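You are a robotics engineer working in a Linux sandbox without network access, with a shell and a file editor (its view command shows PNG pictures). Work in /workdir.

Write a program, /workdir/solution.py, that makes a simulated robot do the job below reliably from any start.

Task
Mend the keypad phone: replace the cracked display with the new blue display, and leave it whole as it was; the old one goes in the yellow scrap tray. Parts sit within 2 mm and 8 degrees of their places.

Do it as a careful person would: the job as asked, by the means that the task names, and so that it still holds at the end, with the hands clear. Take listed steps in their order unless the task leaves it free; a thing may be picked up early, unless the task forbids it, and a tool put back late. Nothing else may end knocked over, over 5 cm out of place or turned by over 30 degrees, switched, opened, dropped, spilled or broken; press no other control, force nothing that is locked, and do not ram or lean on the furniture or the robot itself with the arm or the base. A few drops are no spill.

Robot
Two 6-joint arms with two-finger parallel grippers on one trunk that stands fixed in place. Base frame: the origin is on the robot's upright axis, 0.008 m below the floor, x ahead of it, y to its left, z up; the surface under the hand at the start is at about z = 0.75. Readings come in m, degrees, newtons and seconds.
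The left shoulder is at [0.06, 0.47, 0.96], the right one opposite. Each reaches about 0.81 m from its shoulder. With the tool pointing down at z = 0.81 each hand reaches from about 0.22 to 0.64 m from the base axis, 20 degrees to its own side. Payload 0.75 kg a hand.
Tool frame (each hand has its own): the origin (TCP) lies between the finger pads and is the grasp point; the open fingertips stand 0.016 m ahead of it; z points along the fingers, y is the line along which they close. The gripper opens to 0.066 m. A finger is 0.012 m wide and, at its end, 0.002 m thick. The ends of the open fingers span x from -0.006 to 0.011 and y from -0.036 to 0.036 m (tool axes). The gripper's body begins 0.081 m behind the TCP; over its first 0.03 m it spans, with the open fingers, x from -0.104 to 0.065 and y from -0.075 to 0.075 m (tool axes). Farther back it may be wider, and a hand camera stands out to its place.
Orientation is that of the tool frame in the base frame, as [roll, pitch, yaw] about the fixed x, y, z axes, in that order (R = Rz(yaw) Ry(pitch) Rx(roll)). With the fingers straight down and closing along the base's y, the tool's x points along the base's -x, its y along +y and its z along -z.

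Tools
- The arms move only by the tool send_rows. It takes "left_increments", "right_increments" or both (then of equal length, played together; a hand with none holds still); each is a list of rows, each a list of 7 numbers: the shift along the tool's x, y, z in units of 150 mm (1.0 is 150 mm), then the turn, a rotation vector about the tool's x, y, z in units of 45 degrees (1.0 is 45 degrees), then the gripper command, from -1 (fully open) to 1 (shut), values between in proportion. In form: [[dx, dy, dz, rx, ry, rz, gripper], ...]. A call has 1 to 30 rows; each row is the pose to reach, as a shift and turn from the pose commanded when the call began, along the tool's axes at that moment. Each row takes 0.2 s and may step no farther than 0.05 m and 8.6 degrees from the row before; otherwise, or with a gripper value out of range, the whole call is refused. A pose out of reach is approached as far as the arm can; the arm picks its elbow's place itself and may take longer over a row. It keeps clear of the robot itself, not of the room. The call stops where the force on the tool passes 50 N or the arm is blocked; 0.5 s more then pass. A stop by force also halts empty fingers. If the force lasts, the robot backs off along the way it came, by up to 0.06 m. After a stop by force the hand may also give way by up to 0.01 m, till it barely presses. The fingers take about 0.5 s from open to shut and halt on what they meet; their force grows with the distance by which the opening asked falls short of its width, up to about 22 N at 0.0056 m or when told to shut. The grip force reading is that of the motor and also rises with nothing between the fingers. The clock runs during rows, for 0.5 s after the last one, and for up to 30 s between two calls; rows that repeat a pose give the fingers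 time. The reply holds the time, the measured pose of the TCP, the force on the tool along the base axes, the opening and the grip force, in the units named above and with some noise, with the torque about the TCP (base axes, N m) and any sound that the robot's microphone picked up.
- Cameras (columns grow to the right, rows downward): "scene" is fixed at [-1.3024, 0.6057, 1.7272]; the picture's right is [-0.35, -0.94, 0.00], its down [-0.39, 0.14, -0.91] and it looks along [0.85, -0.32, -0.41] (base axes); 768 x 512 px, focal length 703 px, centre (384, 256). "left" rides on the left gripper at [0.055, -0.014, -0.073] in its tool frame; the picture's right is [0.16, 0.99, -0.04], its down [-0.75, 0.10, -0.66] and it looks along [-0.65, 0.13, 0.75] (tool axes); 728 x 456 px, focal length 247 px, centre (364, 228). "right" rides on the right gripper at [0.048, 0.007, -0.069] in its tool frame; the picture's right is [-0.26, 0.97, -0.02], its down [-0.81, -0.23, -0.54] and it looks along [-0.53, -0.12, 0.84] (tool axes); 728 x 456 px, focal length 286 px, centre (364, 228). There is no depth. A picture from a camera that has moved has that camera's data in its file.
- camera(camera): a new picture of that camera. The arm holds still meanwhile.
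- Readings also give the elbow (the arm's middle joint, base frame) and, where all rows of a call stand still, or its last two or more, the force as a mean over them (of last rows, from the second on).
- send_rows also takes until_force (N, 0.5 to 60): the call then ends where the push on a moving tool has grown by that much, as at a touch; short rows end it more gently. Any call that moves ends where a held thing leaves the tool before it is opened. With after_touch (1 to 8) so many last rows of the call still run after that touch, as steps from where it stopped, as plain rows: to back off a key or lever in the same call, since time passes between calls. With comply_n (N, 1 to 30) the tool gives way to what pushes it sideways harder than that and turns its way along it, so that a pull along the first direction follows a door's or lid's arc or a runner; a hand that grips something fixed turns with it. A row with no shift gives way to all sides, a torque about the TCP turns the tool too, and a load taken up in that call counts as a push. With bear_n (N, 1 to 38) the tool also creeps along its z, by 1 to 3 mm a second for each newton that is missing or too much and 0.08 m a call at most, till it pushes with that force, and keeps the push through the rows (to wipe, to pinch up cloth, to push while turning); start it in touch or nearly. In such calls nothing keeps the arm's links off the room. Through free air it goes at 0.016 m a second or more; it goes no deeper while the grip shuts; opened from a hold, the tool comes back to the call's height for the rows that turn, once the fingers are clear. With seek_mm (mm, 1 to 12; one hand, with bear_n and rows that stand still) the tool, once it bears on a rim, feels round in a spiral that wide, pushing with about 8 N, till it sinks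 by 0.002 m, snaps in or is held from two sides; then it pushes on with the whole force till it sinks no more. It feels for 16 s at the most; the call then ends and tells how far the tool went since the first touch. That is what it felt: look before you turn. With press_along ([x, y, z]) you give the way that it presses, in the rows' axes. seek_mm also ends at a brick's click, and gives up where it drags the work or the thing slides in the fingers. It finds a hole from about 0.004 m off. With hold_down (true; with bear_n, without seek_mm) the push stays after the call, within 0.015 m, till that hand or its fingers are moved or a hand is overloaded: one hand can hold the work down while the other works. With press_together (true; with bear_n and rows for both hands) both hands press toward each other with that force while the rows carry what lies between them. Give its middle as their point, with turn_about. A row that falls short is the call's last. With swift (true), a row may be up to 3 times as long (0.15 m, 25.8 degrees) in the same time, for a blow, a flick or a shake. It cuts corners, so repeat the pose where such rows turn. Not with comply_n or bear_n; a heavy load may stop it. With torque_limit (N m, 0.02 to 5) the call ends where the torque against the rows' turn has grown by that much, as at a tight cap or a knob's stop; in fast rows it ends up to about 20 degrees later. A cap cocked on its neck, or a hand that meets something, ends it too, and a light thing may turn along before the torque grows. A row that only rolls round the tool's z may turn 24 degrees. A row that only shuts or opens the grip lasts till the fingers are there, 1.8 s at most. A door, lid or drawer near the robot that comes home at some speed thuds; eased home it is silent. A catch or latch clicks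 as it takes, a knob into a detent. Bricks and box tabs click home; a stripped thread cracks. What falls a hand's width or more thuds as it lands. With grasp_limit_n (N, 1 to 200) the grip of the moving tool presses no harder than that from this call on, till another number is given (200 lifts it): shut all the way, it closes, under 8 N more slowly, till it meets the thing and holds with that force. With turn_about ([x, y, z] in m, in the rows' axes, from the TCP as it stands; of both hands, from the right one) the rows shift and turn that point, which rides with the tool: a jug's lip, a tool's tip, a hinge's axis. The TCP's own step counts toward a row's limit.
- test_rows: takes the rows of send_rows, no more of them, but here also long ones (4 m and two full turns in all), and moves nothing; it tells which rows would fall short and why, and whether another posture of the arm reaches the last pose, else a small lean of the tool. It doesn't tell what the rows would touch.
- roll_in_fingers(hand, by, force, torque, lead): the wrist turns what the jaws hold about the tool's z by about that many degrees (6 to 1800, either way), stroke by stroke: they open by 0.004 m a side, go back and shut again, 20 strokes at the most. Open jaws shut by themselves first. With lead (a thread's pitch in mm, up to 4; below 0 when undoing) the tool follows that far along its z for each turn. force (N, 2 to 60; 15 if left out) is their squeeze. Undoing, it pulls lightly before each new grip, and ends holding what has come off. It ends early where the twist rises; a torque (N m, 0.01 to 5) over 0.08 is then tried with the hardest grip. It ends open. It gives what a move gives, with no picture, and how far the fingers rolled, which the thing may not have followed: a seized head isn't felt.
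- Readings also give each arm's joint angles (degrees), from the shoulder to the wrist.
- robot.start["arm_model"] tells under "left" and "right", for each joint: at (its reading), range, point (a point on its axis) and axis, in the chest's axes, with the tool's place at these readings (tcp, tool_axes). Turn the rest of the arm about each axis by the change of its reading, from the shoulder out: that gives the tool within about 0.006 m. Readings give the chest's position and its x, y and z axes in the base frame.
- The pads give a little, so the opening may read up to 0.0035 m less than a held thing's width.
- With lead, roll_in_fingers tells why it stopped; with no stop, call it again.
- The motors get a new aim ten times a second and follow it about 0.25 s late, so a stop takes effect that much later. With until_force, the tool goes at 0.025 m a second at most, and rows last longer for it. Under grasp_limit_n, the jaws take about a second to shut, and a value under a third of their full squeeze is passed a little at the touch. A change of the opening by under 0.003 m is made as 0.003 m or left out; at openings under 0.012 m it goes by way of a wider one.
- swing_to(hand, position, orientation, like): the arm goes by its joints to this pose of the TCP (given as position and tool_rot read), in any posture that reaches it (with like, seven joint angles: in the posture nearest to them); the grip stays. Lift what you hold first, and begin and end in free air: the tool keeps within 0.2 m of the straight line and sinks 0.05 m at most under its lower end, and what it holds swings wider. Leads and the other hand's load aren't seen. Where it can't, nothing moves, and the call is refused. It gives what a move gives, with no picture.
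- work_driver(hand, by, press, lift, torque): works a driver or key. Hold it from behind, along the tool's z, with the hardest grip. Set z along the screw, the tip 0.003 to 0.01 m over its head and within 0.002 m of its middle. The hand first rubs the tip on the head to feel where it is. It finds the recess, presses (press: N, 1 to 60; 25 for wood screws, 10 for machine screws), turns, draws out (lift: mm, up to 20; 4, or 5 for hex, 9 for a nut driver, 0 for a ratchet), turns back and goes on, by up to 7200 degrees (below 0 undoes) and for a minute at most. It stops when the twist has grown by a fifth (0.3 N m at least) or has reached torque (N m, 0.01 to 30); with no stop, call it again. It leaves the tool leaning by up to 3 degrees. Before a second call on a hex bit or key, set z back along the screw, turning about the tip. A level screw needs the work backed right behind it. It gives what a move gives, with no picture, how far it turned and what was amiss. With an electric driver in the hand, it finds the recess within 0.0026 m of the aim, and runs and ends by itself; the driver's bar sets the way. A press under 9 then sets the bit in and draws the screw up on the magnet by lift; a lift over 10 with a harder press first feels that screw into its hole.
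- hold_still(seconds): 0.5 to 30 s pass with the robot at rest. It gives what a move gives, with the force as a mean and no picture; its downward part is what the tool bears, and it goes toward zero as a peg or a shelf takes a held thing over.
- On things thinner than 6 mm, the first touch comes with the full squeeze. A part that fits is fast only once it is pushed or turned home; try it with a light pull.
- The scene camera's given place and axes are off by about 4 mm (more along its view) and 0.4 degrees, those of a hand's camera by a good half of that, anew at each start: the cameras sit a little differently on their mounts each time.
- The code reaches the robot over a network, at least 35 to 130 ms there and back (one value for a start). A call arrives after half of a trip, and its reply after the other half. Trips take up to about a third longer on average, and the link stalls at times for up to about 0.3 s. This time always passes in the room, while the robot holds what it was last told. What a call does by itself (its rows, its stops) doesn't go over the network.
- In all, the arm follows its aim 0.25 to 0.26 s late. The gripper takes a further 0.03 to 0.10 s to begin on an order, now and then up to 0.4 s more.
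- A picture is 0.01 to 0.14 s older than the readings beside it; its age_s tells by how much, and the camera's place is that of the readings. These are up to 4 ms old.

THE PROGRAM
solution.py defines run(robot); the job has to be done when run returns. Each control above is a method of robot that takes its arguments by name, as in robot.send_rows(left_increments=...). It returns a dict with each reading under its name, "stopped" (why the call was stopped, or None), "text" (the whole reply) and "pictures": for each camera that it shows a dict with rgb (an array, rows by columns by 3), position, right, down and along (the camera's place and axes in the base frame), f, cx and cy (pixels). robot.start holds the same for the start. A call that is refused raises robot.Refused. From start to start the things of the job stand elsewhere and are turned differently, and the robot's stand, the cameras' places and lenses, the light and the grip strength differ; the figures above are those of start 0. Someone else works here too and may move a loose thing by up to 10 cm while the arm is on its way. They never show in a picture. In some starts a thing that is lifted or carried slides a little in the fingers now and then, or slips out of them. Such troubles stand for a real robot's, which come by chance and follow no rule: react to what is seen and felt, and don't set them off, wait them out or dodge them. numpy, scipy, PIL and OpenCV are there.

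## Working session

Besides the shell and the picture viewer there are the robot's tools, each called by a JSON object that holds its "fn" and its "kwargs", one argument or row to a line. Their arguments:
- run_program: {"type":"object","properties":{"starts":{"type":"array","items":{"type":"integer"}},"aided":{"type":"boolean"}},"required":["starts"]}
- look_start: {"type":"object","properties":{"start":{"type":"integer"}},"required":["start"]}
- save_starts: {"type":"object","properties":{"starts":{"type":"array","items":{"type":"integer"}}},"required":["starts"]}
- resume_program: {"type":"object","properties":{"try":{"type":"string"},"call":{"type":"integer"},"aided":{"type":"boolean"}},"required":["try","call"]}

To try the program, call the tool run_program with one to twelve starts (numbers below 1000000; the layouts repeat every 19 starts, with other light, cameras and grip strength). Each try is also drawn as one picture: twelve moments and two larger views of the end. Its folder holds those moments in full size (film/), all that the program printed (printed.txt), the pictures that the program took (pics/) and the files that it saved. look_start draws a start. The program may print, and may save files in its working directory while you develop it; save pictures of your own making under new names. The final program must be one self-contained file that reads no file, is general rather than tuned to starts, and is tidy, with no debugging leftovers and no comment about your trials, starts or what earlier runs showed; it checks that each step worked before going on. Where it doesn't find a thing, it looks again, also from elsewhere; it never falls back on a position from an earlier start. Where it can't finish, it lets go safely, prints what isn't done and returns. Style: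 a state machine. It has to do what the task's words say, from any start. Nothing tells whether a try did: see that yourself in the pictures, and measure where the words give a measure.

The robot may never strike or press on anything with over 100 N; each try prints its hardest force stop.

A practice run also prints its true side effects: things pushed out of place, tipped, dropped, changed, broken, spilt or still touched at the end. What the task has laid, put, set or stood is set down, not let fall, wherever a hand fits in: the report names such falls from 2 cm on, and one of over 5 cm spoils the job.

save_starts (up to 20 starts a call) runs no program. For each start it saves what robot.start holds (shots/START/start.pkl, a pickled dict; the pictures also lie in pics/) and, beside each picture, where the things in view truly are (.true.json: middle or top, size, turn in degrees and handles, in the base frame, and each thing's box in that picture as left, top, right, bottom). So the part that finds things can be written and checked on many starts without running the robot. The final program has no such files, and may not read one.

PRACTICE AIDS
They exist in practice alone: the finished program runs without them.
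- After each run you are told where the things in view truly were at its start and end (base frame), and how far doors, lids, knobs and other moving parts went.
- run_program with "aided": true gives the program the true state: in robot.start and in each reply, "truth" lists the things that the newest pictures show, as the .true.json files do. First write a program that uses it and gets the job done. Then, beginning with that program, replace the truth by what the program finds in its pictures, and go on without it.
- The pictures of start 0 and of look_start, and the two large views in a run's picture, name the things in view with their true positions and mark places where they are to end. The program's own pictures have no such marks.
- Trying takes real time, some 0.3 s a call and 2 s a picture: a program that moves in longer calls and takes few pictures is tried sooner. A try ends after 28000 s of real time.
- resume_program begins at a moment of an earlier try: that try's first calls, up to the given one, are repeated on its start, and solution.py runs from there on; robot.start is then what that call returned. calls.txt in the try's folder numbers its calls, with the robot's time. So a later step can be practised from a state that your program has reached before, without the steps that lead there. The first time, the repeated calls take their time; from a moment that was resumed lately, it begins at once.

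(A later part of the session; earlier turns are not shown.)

View /workdir/tmp/m0.png

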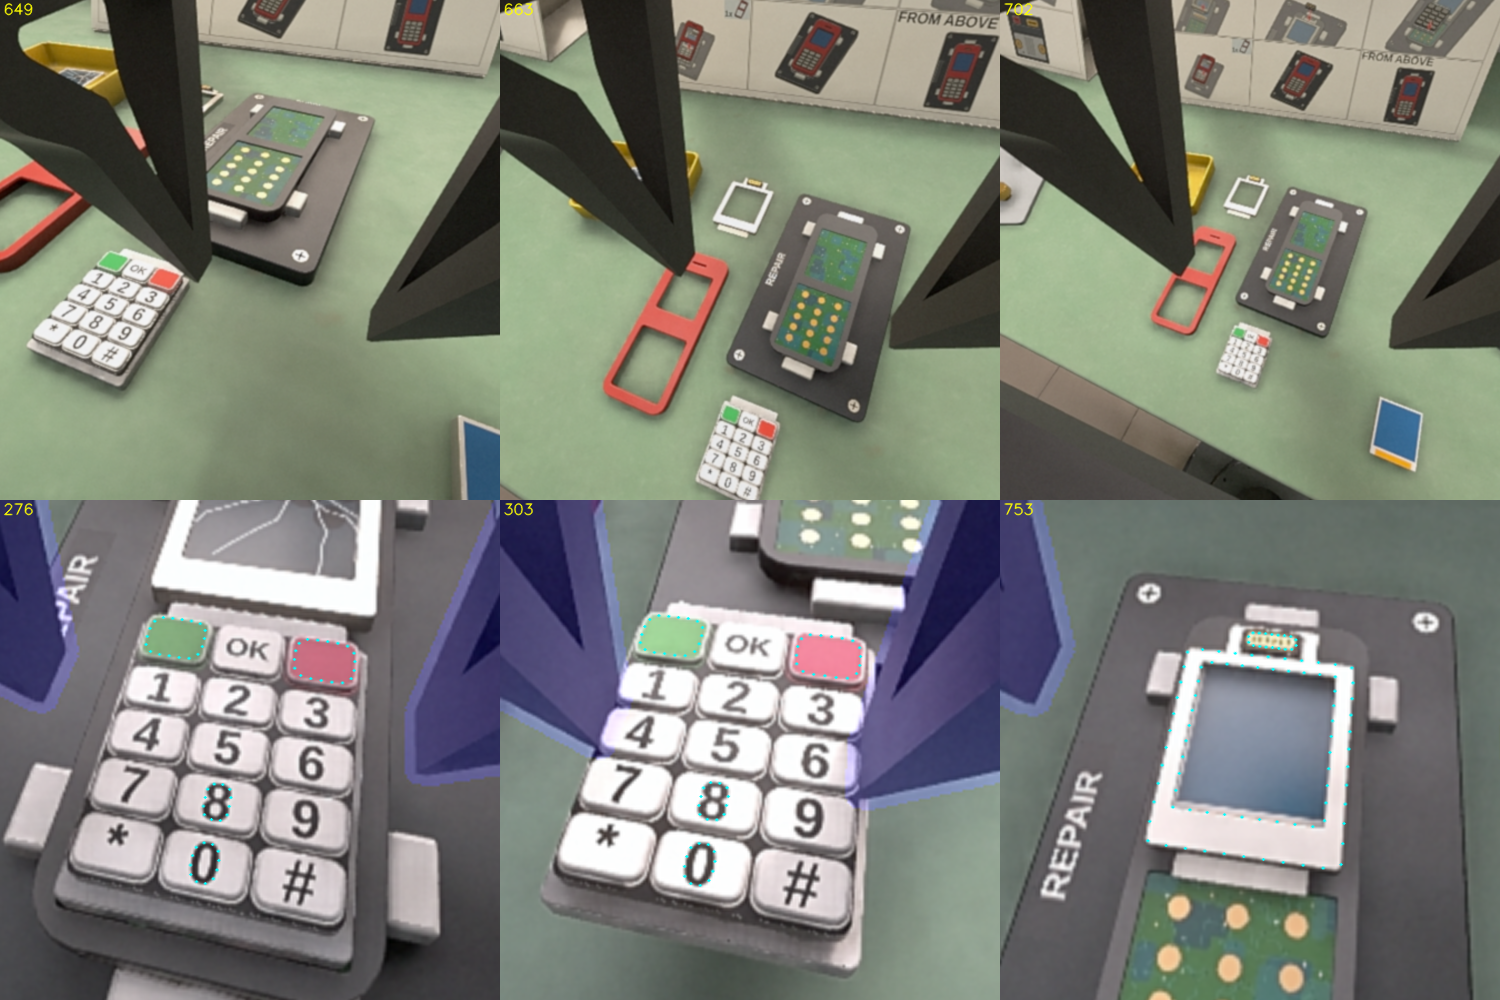

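```bash
cd /workdir && wc -l src/*.py && cat dev/build.sh && cat dev/ed.py
```

```text
  102 src/a_geom.py
   75 src/b_shapes.py
   67 src/c_things.py
  178 src/d_view.py
  342 src/e_arm.py
   83 src/f_table.py
  636 src/g_job.py
 1483 total
#!/bin/bash
# build.sh            -> final solution.py (lines marked #DEV dropped); build.sh x0 -> dev build with dev/hook.py + dev/x0.py
cd /workdir
if [ -z "$1" ]; then cat src/[a-z]_*.py | grep -v '#DEV' > solution.py; else cat src/[a-z]_*.py dev/hook.py dev/$1.py > solution.py; fi
python -m py_compile solution.py && wc -l solution.py
def sub(p,a,b,n=1):
    p='/workdir/'+{'job':'src/g_job.py','arm':'src/e_arm.py','view':'src/d_view.py','things':'src/c_things.py','table':'src/f_table.py','geom':'src/a_geom.py','shapes':'src/b_shapes.py','hook':'dev/hook.py'}.get(p,p)
    s=open(p).read(); assert a in s,(p,a); open(p,'w').write(s.replace(a,b) if n==0 else s.replace(a,b,n))
```

```bash
cd /workdir && ls src && cat src/*job*.py
```

```text
a_geom.py
b_shapes.py
c_things.py
d_view.py
e_arm.py
f_table.py
g_job.py
# ---------------------------------------------------------------- the job

# Expected errors of a guessed pose: across, in height, in tilt and in yaw.
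ROUGH = (15 * MM, 20 * MM, 3 * DEG, 10 * DEG)
LYING = (6 * MM, 6 * MM, 0.7 * DEG, 8 * DEG)
LOOSE = (4 * MM, 4 * MM, 6 * DEG, 5 * DEG)
CLOSE = (2 * MM, 2 * MM, 0.5 * DEG, 1 * DEG)
# Views of the closed phone for calibration: distance, yaw, lean and roll.
FAR_VIEWS = [(0.14, 0, 0, 0), (0.12, 40, 5, 0), (0.12, -40, 5, 0)]
NEAR_VIEWS = [(0.06, -60, 0, 0), (0.06, 0, 0, 14), (0.07, 0, 20, 0), (0.06, 0, 0, -14), (0.06, 60, 0, 0)]
CARRY_HEIGHT = 44 * MM
TOUCH, TUG, HOLD, PUSH, PULL, PRESS = 5, 14, 20, 27, 28, 38      # newtons
MOST_SETBACKS, MOST_STEPS = 8, 400


class Place(enum.Enum):
    TABLE = "on the table"
    TRAY = "in the scrap tray"
    PHONE = "in the phone"


State = enum.Enum("State", "FIND_PHONE CALIBRATE SURVEY PLAN REACH BRACE GRIP PULL LIFT PARK SCRAP INSERT "
                           "PRESS CHECK NEXT RECOVER LOOK_DOWN SEARCH GIVE_UP FINISH END")


class Job:
    """The state machine: each state is the method of its name, and gives the next state."""

    def __init__(self, robot):
        self.robot, self.sounds = robot, []
        self.arms = [Arm(robot, name, self.sounds) for name in ("left", "right")]
        self.high = min(arm.hand[2, 3] for arm in self.arms)
        self.set_scale(np.array([0.97, 0.97, 0.88]))
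        self.main = self.helper = self.arm = self.phone = self.table = self.tray = self.board = None
        self.grasp = self.pinch = self.then = None
        self.way_back, self.bad_pinches, self.failed_steps = [], [], []
        self.pulling, self.heard_before = False, 0

    def set_scale(self, scale):
        self.scale = scale
        self.cover, self.keypad, self.clamp, self.old, self.new = self.parts = make_parts(scale)
        self.closed = (HOLDER + CLOSED_CASE).scaled(scale) + self.keypad.seated
        self.todo = [(self.cover, Place.TABLE), (self.keypad, Place.TABLE), (self.clamp, Place.TABLE),
                     (self.old, Place.TRAY), (self.new, Place.PHONE), (self.clamp, Place.PHONE),
                     (self.keypad, Place.PHONE), (self.cover, Place.PHONE)]

    @property
    def part(self):
        return self.todo[0][0]

    @property
    def place(self):
        return self.todo[0][1]

    @property
    def width(self):
        return self.pinch[0]

    @property
    def setbacks(self):
        return self.failed_steps.count(self.steps_left()[:1])

    def steps_left(self):
        return [f"{part.name} {place.value}" for part, place in self.todo]

    def note_setback(self, trouble):
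        print(f"Setback: {trouble}")
        self.failed_steps.append(self.steps_left()[:1])

    def run(self):
        state = State.FIND_PHONE
        state = vars(self).pop('resumed', state)  #DEV
        for step in itertools.count():
            if state is State.END:
                return
            if step == MOST_STEPS:
                state = State.GIVE_UP
            dbg_state(self, state)  #DEV
            try:
                state = getattr(self, state.name.lower())()
            except (Setback, self.robot.Refused) as trouble:
                self.note_setback(trouble)
                state = self.after_setback(state)

    def after_setback(self, state):
        if state in (State.GIVE_UP, State.FINISH):
            return State.FINISH if state is State.GIVE_UP else State.END
        if self.setbacks > MOST_SETBACKS:
            return State.GIVE_UP
        if self.board is None:
            return State.FIND_PHONE if self.table is None else State.SURVEY
        return State.RECOVER

    # Getting about

    def withdraw(self, arm):
        aside = shift(0.30, 0.75 * arm.shoulder[1], self.high) @ DOWN
        if norm(gap(arm.hand, aside)[:3]) > 0.03:
            arm.go(shift(z=np.clip(self.high - 0.2 - arm.hand[2, 3], 0.03, 0.08)) @ arm.hand)
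            arm.go(aside, pace=0.04)

    def use(self, arm):
        self.arm = arm
        self.withdraw(self.arms[arm is self.arms[0]])

    def travel(self, goal, above=20 * MM):
        """Go low over the things to a point above the goal."""
        arm, level = self.arm, self.table.height + CARRY_HEIGHT
        if arm.hand[2, 3] < level - 3 * MM:
            arm.go(shift(z=level - arm.hand[2, 3]) @ arm.hand, pace=0.008)
        arm.go(shift(z=max(level - goal[2, 3], above)) @ goal, pace=0.02)
        arm.aim_at(goal)

    # Finding things

    def sight_phone(self, view, heights, near, radius):
        return view.search(self.closed, (RED, origin_of(self.cover.seat), 20 * MM), heights, near, radius, ROUGH)

    def first_views(self):
        for arm in self.arms:
            yield arm.look()
        for x, y in ((0.24, 0.05), (0.24, 0.16), (0.34, 0.05)):
            for arm in self.arms:
                self.use(arm)
                arm.go(shift(x, np.sign(arm.shoulder[1]) * y, self.high) @ DOWN)
                yield arm.look()

    def find_phone(self):
        for view in self.first_views():
            sighting = self.sight_phone(view, self.high - np.arange(0.14, 0.40, 0.02), np.array([0.4, 0]), 0.35)
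            if sighting:
                self.phone = levelled(sighting.frame)
                self.main, self.helper = sorted(self.arms, key=lambda arm: norm(arm.shoulder - origin_of(self.phone)))
                return State.CALIBRATE
        raise Setback("the phone is not to be seen")

    def study_phone(self, arm):
        """Calibrate an arm on the closed phone, whose size is measured on the way. Gives the phone's pose."""
        self.use(arm)
        phone, views, frames = self.phone, [], []
        heading = np.arctan2(*(origin_of(phone) - arm.shoulder)[1::-1])
        for plan in (FAR_VIEWS, NEAR_VIEWS):
            for distance, yaw, lean, roll in plan:
                arm.go(arm.vantage(origin_of(phone), distance, heading / 3 + yaw * DEG, lean * DEG, roll * DEG))
                view = arm.look()
                sighting = view.fit(self.closed, phone, ROUGH) or self.sight_phone(
                    view, phone[2, 3] + np.arange(-0.04, 0.06, 0.012), origin_of(phone), 0.1)
                if sighting:
                    views.append(view)
                    frames.append(sighting.frame)
                    phone = levelled(sighting.frame)
            if len(views) < len(plan) - 1:
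                raise Setback(f"the {arm.name} camera lost sight of the phone")
            for _ in range(2):
                phone, growth = arm.calibrate(views, frames, self.closed)
                self.set_scale(self.scale * growth)
                frames = [view.fit(self.closed, phone, CLOSE).frame for view in views]
        print('   ', arm.name, 'res %.2f' % arm.residual, len(views), 'scale', self.scale * 100, 'phone', origin_of(phone) / MM)  #DEV
        return phone

    def calibrate(self):
        self.phone = seen_by_helper = self.study_phone(self.helper)
        self.phone = self.study_phone(self.main)
        self.helper.base = self.phone @ inv(seen_by_helper)
        self.table = Table(self.phone[2, 3] + TABLE_LEVEL * self.scale[2])
        for part in self.parts:
            part.frame = self.phone @ part.seat
        return State.SURVEY

    def mistaken(self, view, part, sighting):
        """Whether something else has been taken for a display: the new one's glass is plain and blue."""
        streaks, blue = view.glass(sighting.frame)
        if part in (self.old, self.new): print('      glass %.2f %.2f match %.2f' % (streaks, blue, sighting.matched), part.name)  #DEV
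        return part is (self.old if streaks < 0.13 and blue > 0.1 else self.new)

    def spot(self, view, part, near, radius):
        """Look for a part that lies on the table or on something low."""
        heights = self.table.height + part.size[2] + np.array([0, 10, 20, 30]) * MM
        for _ in range(2):
            sighting = view.search(part.shape, part.key, heights, near, radius, LYING)
            if not (sighting and self.mistaken(view, part, sighting)):
                return sighting
            view.mask(part.corners(sighting.frame))
        return None

    def overviews(self, arm):
        """Views of an arm's side of the table, from other places after each setback."""
        self.use(arm)
        if arm.grip > -1:
            arm.set_fingers(FULL_OPENING)
        x, first, height = [(0.29, 0.02, 0.22), (0.33, 0.06, 0.17), (0.26, 0.03, 0.25)][self.setbacks // 2 % 3]
        for y in first + np.array([0, 0.16, 0.32]):
            arm.go(shift(x, np.sign(arm.shoulder[1]) * y, self.table.height + height) @ spin(y=10 * DEG) @ DOWN)
            yield arm.look()

    def look_for(self, part):
        """Map the table anew, and find the part and the tray on it."""
        views = [view for arm in sorted(self.arms, key=lambda arm: arm is not self.arm) for view in self.overviews(arm)]
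        self.table.forget()
        for view in views:
            self.table.note_bare(view)
            self.table.note_yellow(view)
        tray = self.table.tray()
        if tray is not None:
            self.tray = tray
        elif self.tray is None or self.place is Place.TRAY:
            raise Setback("the scrap tray is not to be seen")
        dbg_map(self)  #DEV
        sighting = self.find_in(views, part)
        if not sighting:
            raise Setback(f"the {part.name} is not to be seen")
        part.frame = levelled(sighting.frame)

    def find_in(self, views, part):
        found = filter(None, (self.spot(view, part, origin_of(view.hand), 0.32) for view in views))
        return max(found, key=lambda sighting: sighting.matched * sighting.in_view, default=None)

    def survey(self):
        self.look_for(self.new)
        self.board = self.new.frame
        return State.PLAN

    def search(self):
        self.look_for(self.part)
        return State.PLAN

    def look_down(self):
        """Look round the place where the part has left the fingers."""
        arm, part = self.arm, self.part
        point = np.append(arm.hand[:2, 3], self.table.height + 20 * MM)
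        arm.go(arm.vantage(point, 0.08, 0))
        arm.set_fingers(FULL_OPENING)
        for yaw in (0, 40, -40):
            arm.go(arm.vantage(point, 0.08, yaw * DEG))
            view = arm.look()
            sighting = self.spot(view, part, point, 0.09)
            sighting = sighting and view.fit(part.shape, sighting.frame, LOOSE)
            if sighting: dbg_fit('down', part.frame, sighting)  #DEV
            if sighting and sighting.matched > 0.75 and sighting.in_view > 0.6:
                part.frame = sighting.frame
                return State.PLAN
        return State.SEARCH

    def sight_part(self, view):
        """Find the part where it lies under the hand. Tells whether it is about where it was thought to be."""
        part = self.part
        sighting = view.fit(part.shape, part.frame, LOOSE)
        if not sighting or sighting.matched < 0.7:
            sighting = self.spot(view, part, origin_of(part.frame), 0.14) or sighting
            sighting = view.fit(part.shape, sighting.frame, LOOSE)
        dbg_fit('take', part.frame, sighting)  #DEV
        if not sighting:
            raise Setback(f"the {part.name} is not where it was")
        frame = sighting.frame if tilt_of(sighting.frame) > 4 * DEG else levelled(sighting.frame)
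        moved, part.frame = gap(part.frame, frame), frame
        return norm(moved[:3]) < 15 * MM and norm(moved[3:]) < 10 * DEG

    def sight_held(self):
        """Measure how the part sits in the fingers. Gives the view."""
        self.expect_held()
        part, view = self.part, self.arm.look()
        guesses = (view.hand @ shift(x * MM) @ spin(y=turn * DEG) @ inv(self.grasp)
                   for turn in (0, 12, -12) for x in (0, 5, -5))
        expected = view.hand @ inv(self.grasp)
        held = max((view.fit(part.shape, guess, LOOSE) for guess in guesses),
                   key=lambda sighting: sighting.matched - 0.5 * norm(gap(expected, sighting.frame)[3:]))
        dbg_fit('held', expected, held)  #DEV
        if held:
            self.grasp = inv(held.frame) @ view.hand
        part.frame = view.hand @ inv(self.grasp)
        return view

    def sight_body(self, view, guess):
        """The phone's body, by what shows of it beside the part."""
        beside = {self.cover: self.keypad.seated, self.keypad: self.clamp.seated}
        dbg_fit('body', guess, view.fit(beside.get(self.part, KEYPAD_POCKET.scaled(self.scale)), guess, CLOSE, (6, 4, 3, 2, 2)))  #DEV
        return view.fit(beside.get(self.part, KEYPAD_POCKET.scaled(self.scale)), guess, CLOSE, (6, 4, 3, 2, 2))

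    def follow_body(self, view):
        """The body has some play in its holder: keep its place up to date while its empty pocket shows."""
        if self.part in (self.new, self.clamp):
            body = self.sight_body(view, self.phone)
            if body.in_view > 0.15 and body.matched > 0.7:
                self.phone = shift(z=self.phone[2, 3] - body.frame[2, 3]) @ levelled(body.frame)

    def off_seat(self, body):
        """The part's pose as seen from its seat in the body."""
        return inv(body @ self.part.seat) @ self.part.frame

    def at_seat(self):
        return norm(origin_of(self.off_seat(self.phone))) < 6 * MM

    def seated(self):
        off, slack = self.off_seat(self.phone), 2.2 if self.part.clicks else 1 + self.setbacks / 6
        return norm(off[:2, 3]) < 1.7 * MM and off[2, 3] < 1.2 * MM * slack and tilt_of(off) < 1.4 * DEG * slack

    def yellow_round(self, view):
        """From -1 to 1: how much of what lies round the part is the tray's yellow."""
        seen, colours = view.colours(carried(self.part.frame, ROUND_DISPLAY))
        return np.mean(yellowness(*colours) * seen)

    def in_place(self, view):
        """Whether the part already lies where this step would put it."""
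        if self.place is Place.TRAY:
            return self.yellow_round(view) > 0.5 and tilt_of(self.part.frame) < 4 * DEG
        return self.place is Place.PHONE and not self.part.clicks and self.seated()

    # Choosing

    def tray_pose(self, arm, grasp):
        """The best pose for the cracked display in the tray, and its cost."""
        yaws = np.arange(0, 360, 15) * DEG
        frames = self.tray @ shift(z=self.old.size[2]) @ pose(rotation(yaws[:, None] * [0, 0, 1]))
        across = (inv(self.tray) @ frames @ grasp)[:, 1, 1] ** 2
        costs = arm.strain(frames @ grasp) + 1.5 * across
        return frames[costs.argmin()], costs.min()

    def plan(self):
        """Choose arm and grasp; where none serves for the whole way, the part goes by way of the table."""
        if self.place is Place.TRAY and self.table.tray() is None:
            return State.SEARCH
        part, options = self.part, []
        turns = range(4) if part in (self.old, self.new) else (0, 2)
        arms, asides = ([self.main], [0]) if self.at_seat() else (self.arms, [0, 1, -1])
        for arm, quarters, aside, lean in itertools.product(arms, turns, asides, range(-24, 25, 4)):
            grasp, pinch = part.grasp(lean * DEG, quarters, aside), (part.size[1 - quarters % 2], aside)
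            cost = (arm.strain(part.frame @ grasp) + (lean / 10) ** 2 + (quarters > 0) + 3 * abs(aside)
                    + 14 * self.bad_pinches.count(pinch))
            ways = {State.PARK: 12}
            if self.place is Place.TRAY:
                ways[State.SCRAP] = self.tray_pose(arm, grasp)[1]
            if self.place is Place.PHONE and arm is self.main and quarters == aside == 0:
                ways[State.INSERT] = arm.strain(self.phone @ part.seat @ grasp)
            options += [(cost + more, arm, grasp, pinch, then) for then, more in ways.items()]
        cost, arm, self.grasp, self.pinch, self.then = min(options, key=lambda option: option[0])
        if np.isinf(cost):
            raise Setback(f"the {part.name} is out of reach")
        print('   ', arm.name, 'cost %.1f' % cost, 'yaw %.0f' % (yaw_of(self.grasp @ DOWN) / DEG), 'lean %.0f' % (180 - tilt_of(self.grasp) / DEG), self.then)  #DEV
        self.use(arm)
        return State.REACH

    def free_spot(self):
        """A pose for the part on the bare table, within reach of the arm that needs it next."""
        part, table = self.part, self.table
        taken = table.under(self.phone, HOLDER_SIZE * self.scale) | table.under(self.board, 2 * self.new.size)
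        taken |= np.roll(~table.bare & (table.points[..., 0] > self.phone[0, 3] + 0.08), -9, axis=0)
        taken |= table.points[..., 0] > self.phone[0, 3] + 0.115
        for other in self.parts:
            if other is not part:
                taken |= table.under(other.frame, other.size)
        taker = self.main
        if self.place is Place.TRAY:
            taker = min(self.arms, key=lambda arm: norm(arm.shoulder - origin_of(self.tray)))
        for margin in (16 * MM, 6 * MM, 0):
            room = part.size + 14 * MM + margin + 24 * MM * np.abs(self.grasp[:3, 1])
            frames = table.spots(room, taken) @ shift(z=part.size[2])
            way = origin_of(frames) - origin_of(self.phone)
            costs = (self.arm.strain(frames @ self.grasp) + 8 * norm(way, axis=1)
                     + np.minimum(*(taker.strain(frames @ part.grasp(lean * DEG)) + lean / 10 for lean in (0, 12))))
            if self.place is Place.TABLE:
                costs += 3 * np.isfinite(self.helper.strain(frames @ part.grasp(20 * DEG)))
            if np.isfinite(costs).any() and costs.min() < (np.inf if margin == 0 else 7):
                print('    spot', origin_of(frames[costs.argmin()]) / MM, 'yaw %.0f cost %.1f margin %.0f' % (yaw_of(frames[costs.argmin()]) / DEG, costs.min(), margin / MM))  #DEV
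                return frames[costs.argmin()]
        raise Setback(f"there is no room for the {part.name} on the table")

    # Taking a part

    def holding(self):
        return self.arm.grip > 0.99 and self.arm.opening > 15 * MM

    def expect_held(self):
        if not self.holding():
            raise Setback(f"the {self.part.name} slipped out of the fingers")

    def reach(self):
        """Bring the open fingers down on both sides of the part."""
        arm, part = self.arm, self.part
        self.travel(part.frame @ self.grasp, above=35 * MM)
        arm.set_fingers(self.width + 14 * MM)
        for clearance in (7 * MM, 3 * MM):
            view = arm.look()
            if not self.sight_part(view):
                return State.PLAN
            if self.in_place(view):
                return State.NEXT
            arm.aim_at(part.frame @ self.grasp)
            if arm.off_line > 0.8 * MM or arm.height > part.depth + RUN_UP:
                arm.settle(part.depth + clearance, 0.8 * MM)
        if self.at_seat(): print('    was', fmt(gap(np.eye(4), self.off_seat(self.sight_body(LASTVIEW, self.phone).frame))))  #DEV
        if self.at_seat() and self.place is not Place.PHONE and not self.setbacks:
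            part.seat[2, 3] += self.off_seat(self.phone)[2, 3]
            self.new.seat = self.old.seat
        arm.set_fingers(self.width + 6 * MM)
        arm.creep(0, TOUCH)
        if arm.height > 1.2 * MM:
            self.bad_pinches.append(self.pinch)
            raise Setback(f"the fingers don't get down beside the {part.name}")
        self.pulling = part.clicks and self.at_seat()
        return State.BRACE if self.pulling else State.GRIP

    def brace(self):
        """Hold the phone down at its lower end with the other hand, lest it comes out of its holder."""
        helper = self.helper
        spot = np.array([-46, 9 * np.sign(helper.shoulder[1]), 13.5 if self.part is self.cover else 4]) * MM
        point = origin_of(self.phone @ shift(*spot * self.scale))
        helper.set_fingers(8 * MM)
        way = helper.way_beside(self.main, point, self.table.height + 18 * MM)
        if way is None:
            return State.GRIP
        for hand in [shift(z=0.06) @ way[0], *way[:-1]]:
            helper.go(hand, pace=0.01 if self.way_back else 0.03)
            self.way_back.append(hand)
        helper.aim_at(way[-1])
        helper.creep(-10 * MM, HOLD)
        print('    helper', fmt(gap(helper.goal, helper.hand)), helper.force)  #DEV
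        if abs(helper.height) > 7 * MM:
            raise Setback(f"the {helper.name} hand didn't come down on the phone")
        return State.GRIP

    def unbrace(self):
        helper = self.helper
        if self.way_back and helper.hand[2, 3] < self.way_back[-1][2, 3] - 8 * MM:
            with contextlib.suppress(NoWay):
                helper.aim_at(helper.hand)
                helper.ease()
                helper.creep(4 * MM, TOUCH)
        while self.way_back:
            with contextlib.suppress(NoWay):
                helper.go(self.way_back.pop(), pace=0.01)
        self.use(self.arm)

    def grip(self):
        arm, part = self.arm, self.part
        arm.set_fingers(0)
        print('    width %.1f for %.1f' % (arm.opening / MM, self.width / MM), fmt(gap(arm.goal, arm.hand)))  #DEV
        if abs(arm.opening - self.width) > 4 * MM:
            arm.set_fingers(self.width + 14 * MM)
            self.bad_pinches.append(self.pinch)
            raise Setback(f"the fingers didn't get hold of the {part.name}")
        self.grasp = inv(part.frame) @ arm.hand
        arm.aim_at(arm.hand)
        return State.PULL if self.pulling else State.LIFT

    def pull(self):
        """Pull a part out of its catch. If the phone's body comes along, push it back into its holder."""
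        arm, part = self.arm, self.part
        arm.creep(3 * MM, PULL)
        self.unbrace()
        if arm.height < part.depth + MM:
            arm.creep(part.depth + 1.5 * MM, PULL)
        view = self.sight_held()
        body = max((self.sight_body(view, guess) for guess in (self.phone, part.frame @ inv(part.seat))),
                   key=lambda sighting: sighting.matched)
        print('    apart', fmt(gap(np.eye(4), self.off_seat(body.frame))), 'height %.1f' % (arm.height / MM)); truths('body')  #DEV
        if arm.height < 3 * MM:
            raise Setback(f"the {part.name} doesn't come off")
        if body.matched < 0.5 or self.off_seat(body.frame)[2, 3] > arm.height / 3:
            self.pulling = False
            return State.LIFT
        self.note_setback(f"the phone's body came along with the {part.name}")
        self.heard_before = len(self.sounds)
        arm.creep(-3 * MM, PULL)
        self.release()
        return State.PLAN if self.clicked() else State.PRESS

    def lift(self):
        arm = self.arm
        if arm.height < self.part.size[2]:
            arm.creep(self.part.size[2], TUG)
        self.expect_held()
        if arm.height < 3 * MM:
            self.release()
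            raise Setback(f"the {self.part.name} is stuck")
        return self.then

    # Putting a part down

    def release(self):
        arm = self.arm
        self.part.frame = levelled(arm.hand @ inv(self.grasp))
        arm.ease()
        arm.set_fingers(arm.opening + 8 * MM)
        arm.steer(*[arm.on_line(arm.height + rise * MM, 1) for rise in (2, 6, 10, 14)])

    def set_down(self, frame):
        arm = self.arm
        arm.aim_at(frame @ self.grasp)
        arm.settle(8 * MM, 2.5 * MM)
        arm.creep(-9 * MM, TOUCH)
        self.expect_held()
        print('    touch', fmt(gap(arm.goal, arm.hand)), arm.force)  #DEV
        if not -7 * MM < arm.height < 4 * MM:
            self.table.bare &= ~self.table.under(frame, self.part.size)
            raise Setback(f"the {self.part.name} didn't come to rest where it should")
        self.release()

    def park(self):
        frame = self.free_spot()
        self.travel(frame @ self.grasp)
        self.sight_held()
        self.set_down(frame)
        return State.NEXT if self.place is Place.TABLE else State.PLAN

    def scrap(self):
        arm, part = self.arm, self.part
        for _ in range(4):
            self.travel(self.tray_pose(arm, self.grasp)[0] @ self.grasp, above=40 * MM)
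            view = self.sight_held()
            view.mask(part.corners(part.frame))
            self.table.note_yellow(view)
            tray = self.table.tray()
            if tray is None:
                return State.PARK
            moved, self.tray = norm(gap(self.tray, tray)[:3]), tray
            dbg_map(self)  #DEV
            frame, cost = self.tray_pose(arm, self.grasp)
            if np.isinf(cost):
                return State.PARK
            if moved < 12 * MM:
                break
        self.set_down(frame)
        view = arm.look()
        self.sight_part(view)
        print('    yellow %.2f' % self.yellow_round(view)); truths('cracked', 'scrap tray')  #DEV
        if self.yellow_round(view) < 0:
            raise Setback(f"the {part.name} doesn't lie in the tray")
        return State.NEXT

    def insert(self):
        """Lower the part onto its seat, again and again until it sinks in."""
        arm, part = self.arm, self.part
        self.travel(self.phone @ part.seat @ self.grasp)
        self.heard_before = len(self.sounds)
        for attempt in range(9):
            if attempt % 3 == 0:
                arm.settle(part.size[2] + 6 * MM, 1.5 * MM)
                view = self.sight_held()
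                view.mask(part.corners(part.frame))
                self.follow_body(view)
                goal = self.phone @ part.seat @ self.grasp
                if arm.spare_reach(goal) < 10 * MM or (part.seat @ self.grasp)[2, 3] < -0.3 * MM:
                    return State.PARK
                arm.aim_at(goal)
            arm.settle(part.rim + 2.5 * MM, 0.5 * MM, engaged=part.rim - 0.3 * MM)
            arm.creep(-2 * MM, TUG if part.clicks and attempt % 3 == 2 else TOUCH)
            print('    peck', fmt(gap(arm.goal, arm.hand)), arm.force, self.sounds[self.heard_before:])  #DEV
            if self.clicked() or arm.height < ((2 if part.clicks else 0.6) + attempt / 12) * MM:
                break
            if part.rests_on and attempt == 5:
                self.todo[:0] = [(part, Place.TABLE), (part.rests_on, Place.PHONE)]
                raise Setback(f"the {part.name} doesn't go down over the {part.rests_on.name}")
        if part.clicks and not self.clicked():
            arm.creep(-2 * MM, PUSH)
            print('    push', fmt(gap(arm.goal, arm.hand)), arm.force, self.sounds[self.heard_before:])  #DEV
        self.expect_held()
        self.release()
        return State.CHECK

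    def clicked(self):
        return self.sounds[self.heard_before:][-1:] == ["snap"]

    def press(self):
        """Press the part home with the fingertips on its two side rails."""
        arm, part = self.arm, self.part
        hand = part.frame @ pose(self.grasp[:3, :3])
        arm.aim_at(hand)
        arm.set_fingers(part.size[1] - 7 * MM)
        arm.settle(4 * MM, 0.6 * MM)
        arm.creep(-4 * MM, PRESS)
        print('    press', fmt(gap(arm.goal, arm.hand)), arm.force, arm.opening, self.sounds[self.heard_before:])  #DEV
        arm.ease()
        arm.go(shift(z=15 * MM) @ hand, pace=0.005)
        if not self.clicked():
            raise Setback(f"the {part.name} doesn't click home")
        return State.NEXT if self.place is Place.PHONE else State.PLAN

    def check(self):
        """See that the part sits in its seat, and that no catch has been left open."""
        arm, part = self.arm, self.part
        arm.set_fingers(FULL_OPENING)
        view = arm.look()
        self.follow_body(view)
        sighting = view.fit(part.shape, self.phone @ part.seat, LOOSE)
        dbg_fit('check', self.phone @ part.seat, sighting); truths('body', part.name[-6:] if part is not self.new else 'new')  #DEV
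        if not sighting:
            raise Setback(f"the {part.name} is not in its seat")
        part.frame = sighting.frame
        if not (self.seated() or self.clicked()):
            raise Setback(f"the {part.name} sits askew")
        open_catches = sum(later.clicks for later, place in self.todo[1:] if place is Place.PHONE)
        if part.clicks and (not self.clicked() or self.sounds.count("pop") - self.sounds.count("snap") > open_catches):
            return State.PRESS
        return State.NEXT

    def next(self):
        self.todo.pop(0)
        self.bad_pinches = []
        return State.PLAN if self.todo else State.FINISH

    # When something has gone wrong, and the end

    def let_go(self):
        """Lower what the hand holds until it rests, and open the fingers."""
        self.arm.aim_at(self.arm.hand)
        self.arm.creep(self.table.height - self.arm.hand[2, 3], TOUCH)
        self.release()

    def recover(self):
        self.unbrace()
        if self.pulling and self.holding():
            self.let_go()
        self.pulling = False
        self.arm.go(shift(z=15 * MM) @ self.arm.hand, pace=0.005)
        if self.holding():
            return State.PARK
        if self.arm.grip > 0.99:
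            return State.LOOK_DOWN
        return State.PLAN if self.setbacks % 2 else State.SEARCH

    def give_up(self):
        print("Not done: " + "; ".join(self.steps_left()))
        if self.way_back:
            self.unbrace()
        if self.arm is not None and self.holding():
            self.let_go()
        return State.FINISH

    def finish(self):
        for arm in self.arms:
            self.withdraw(arm)
        return State.END


def run(robot):
    Job(robot).run()
```

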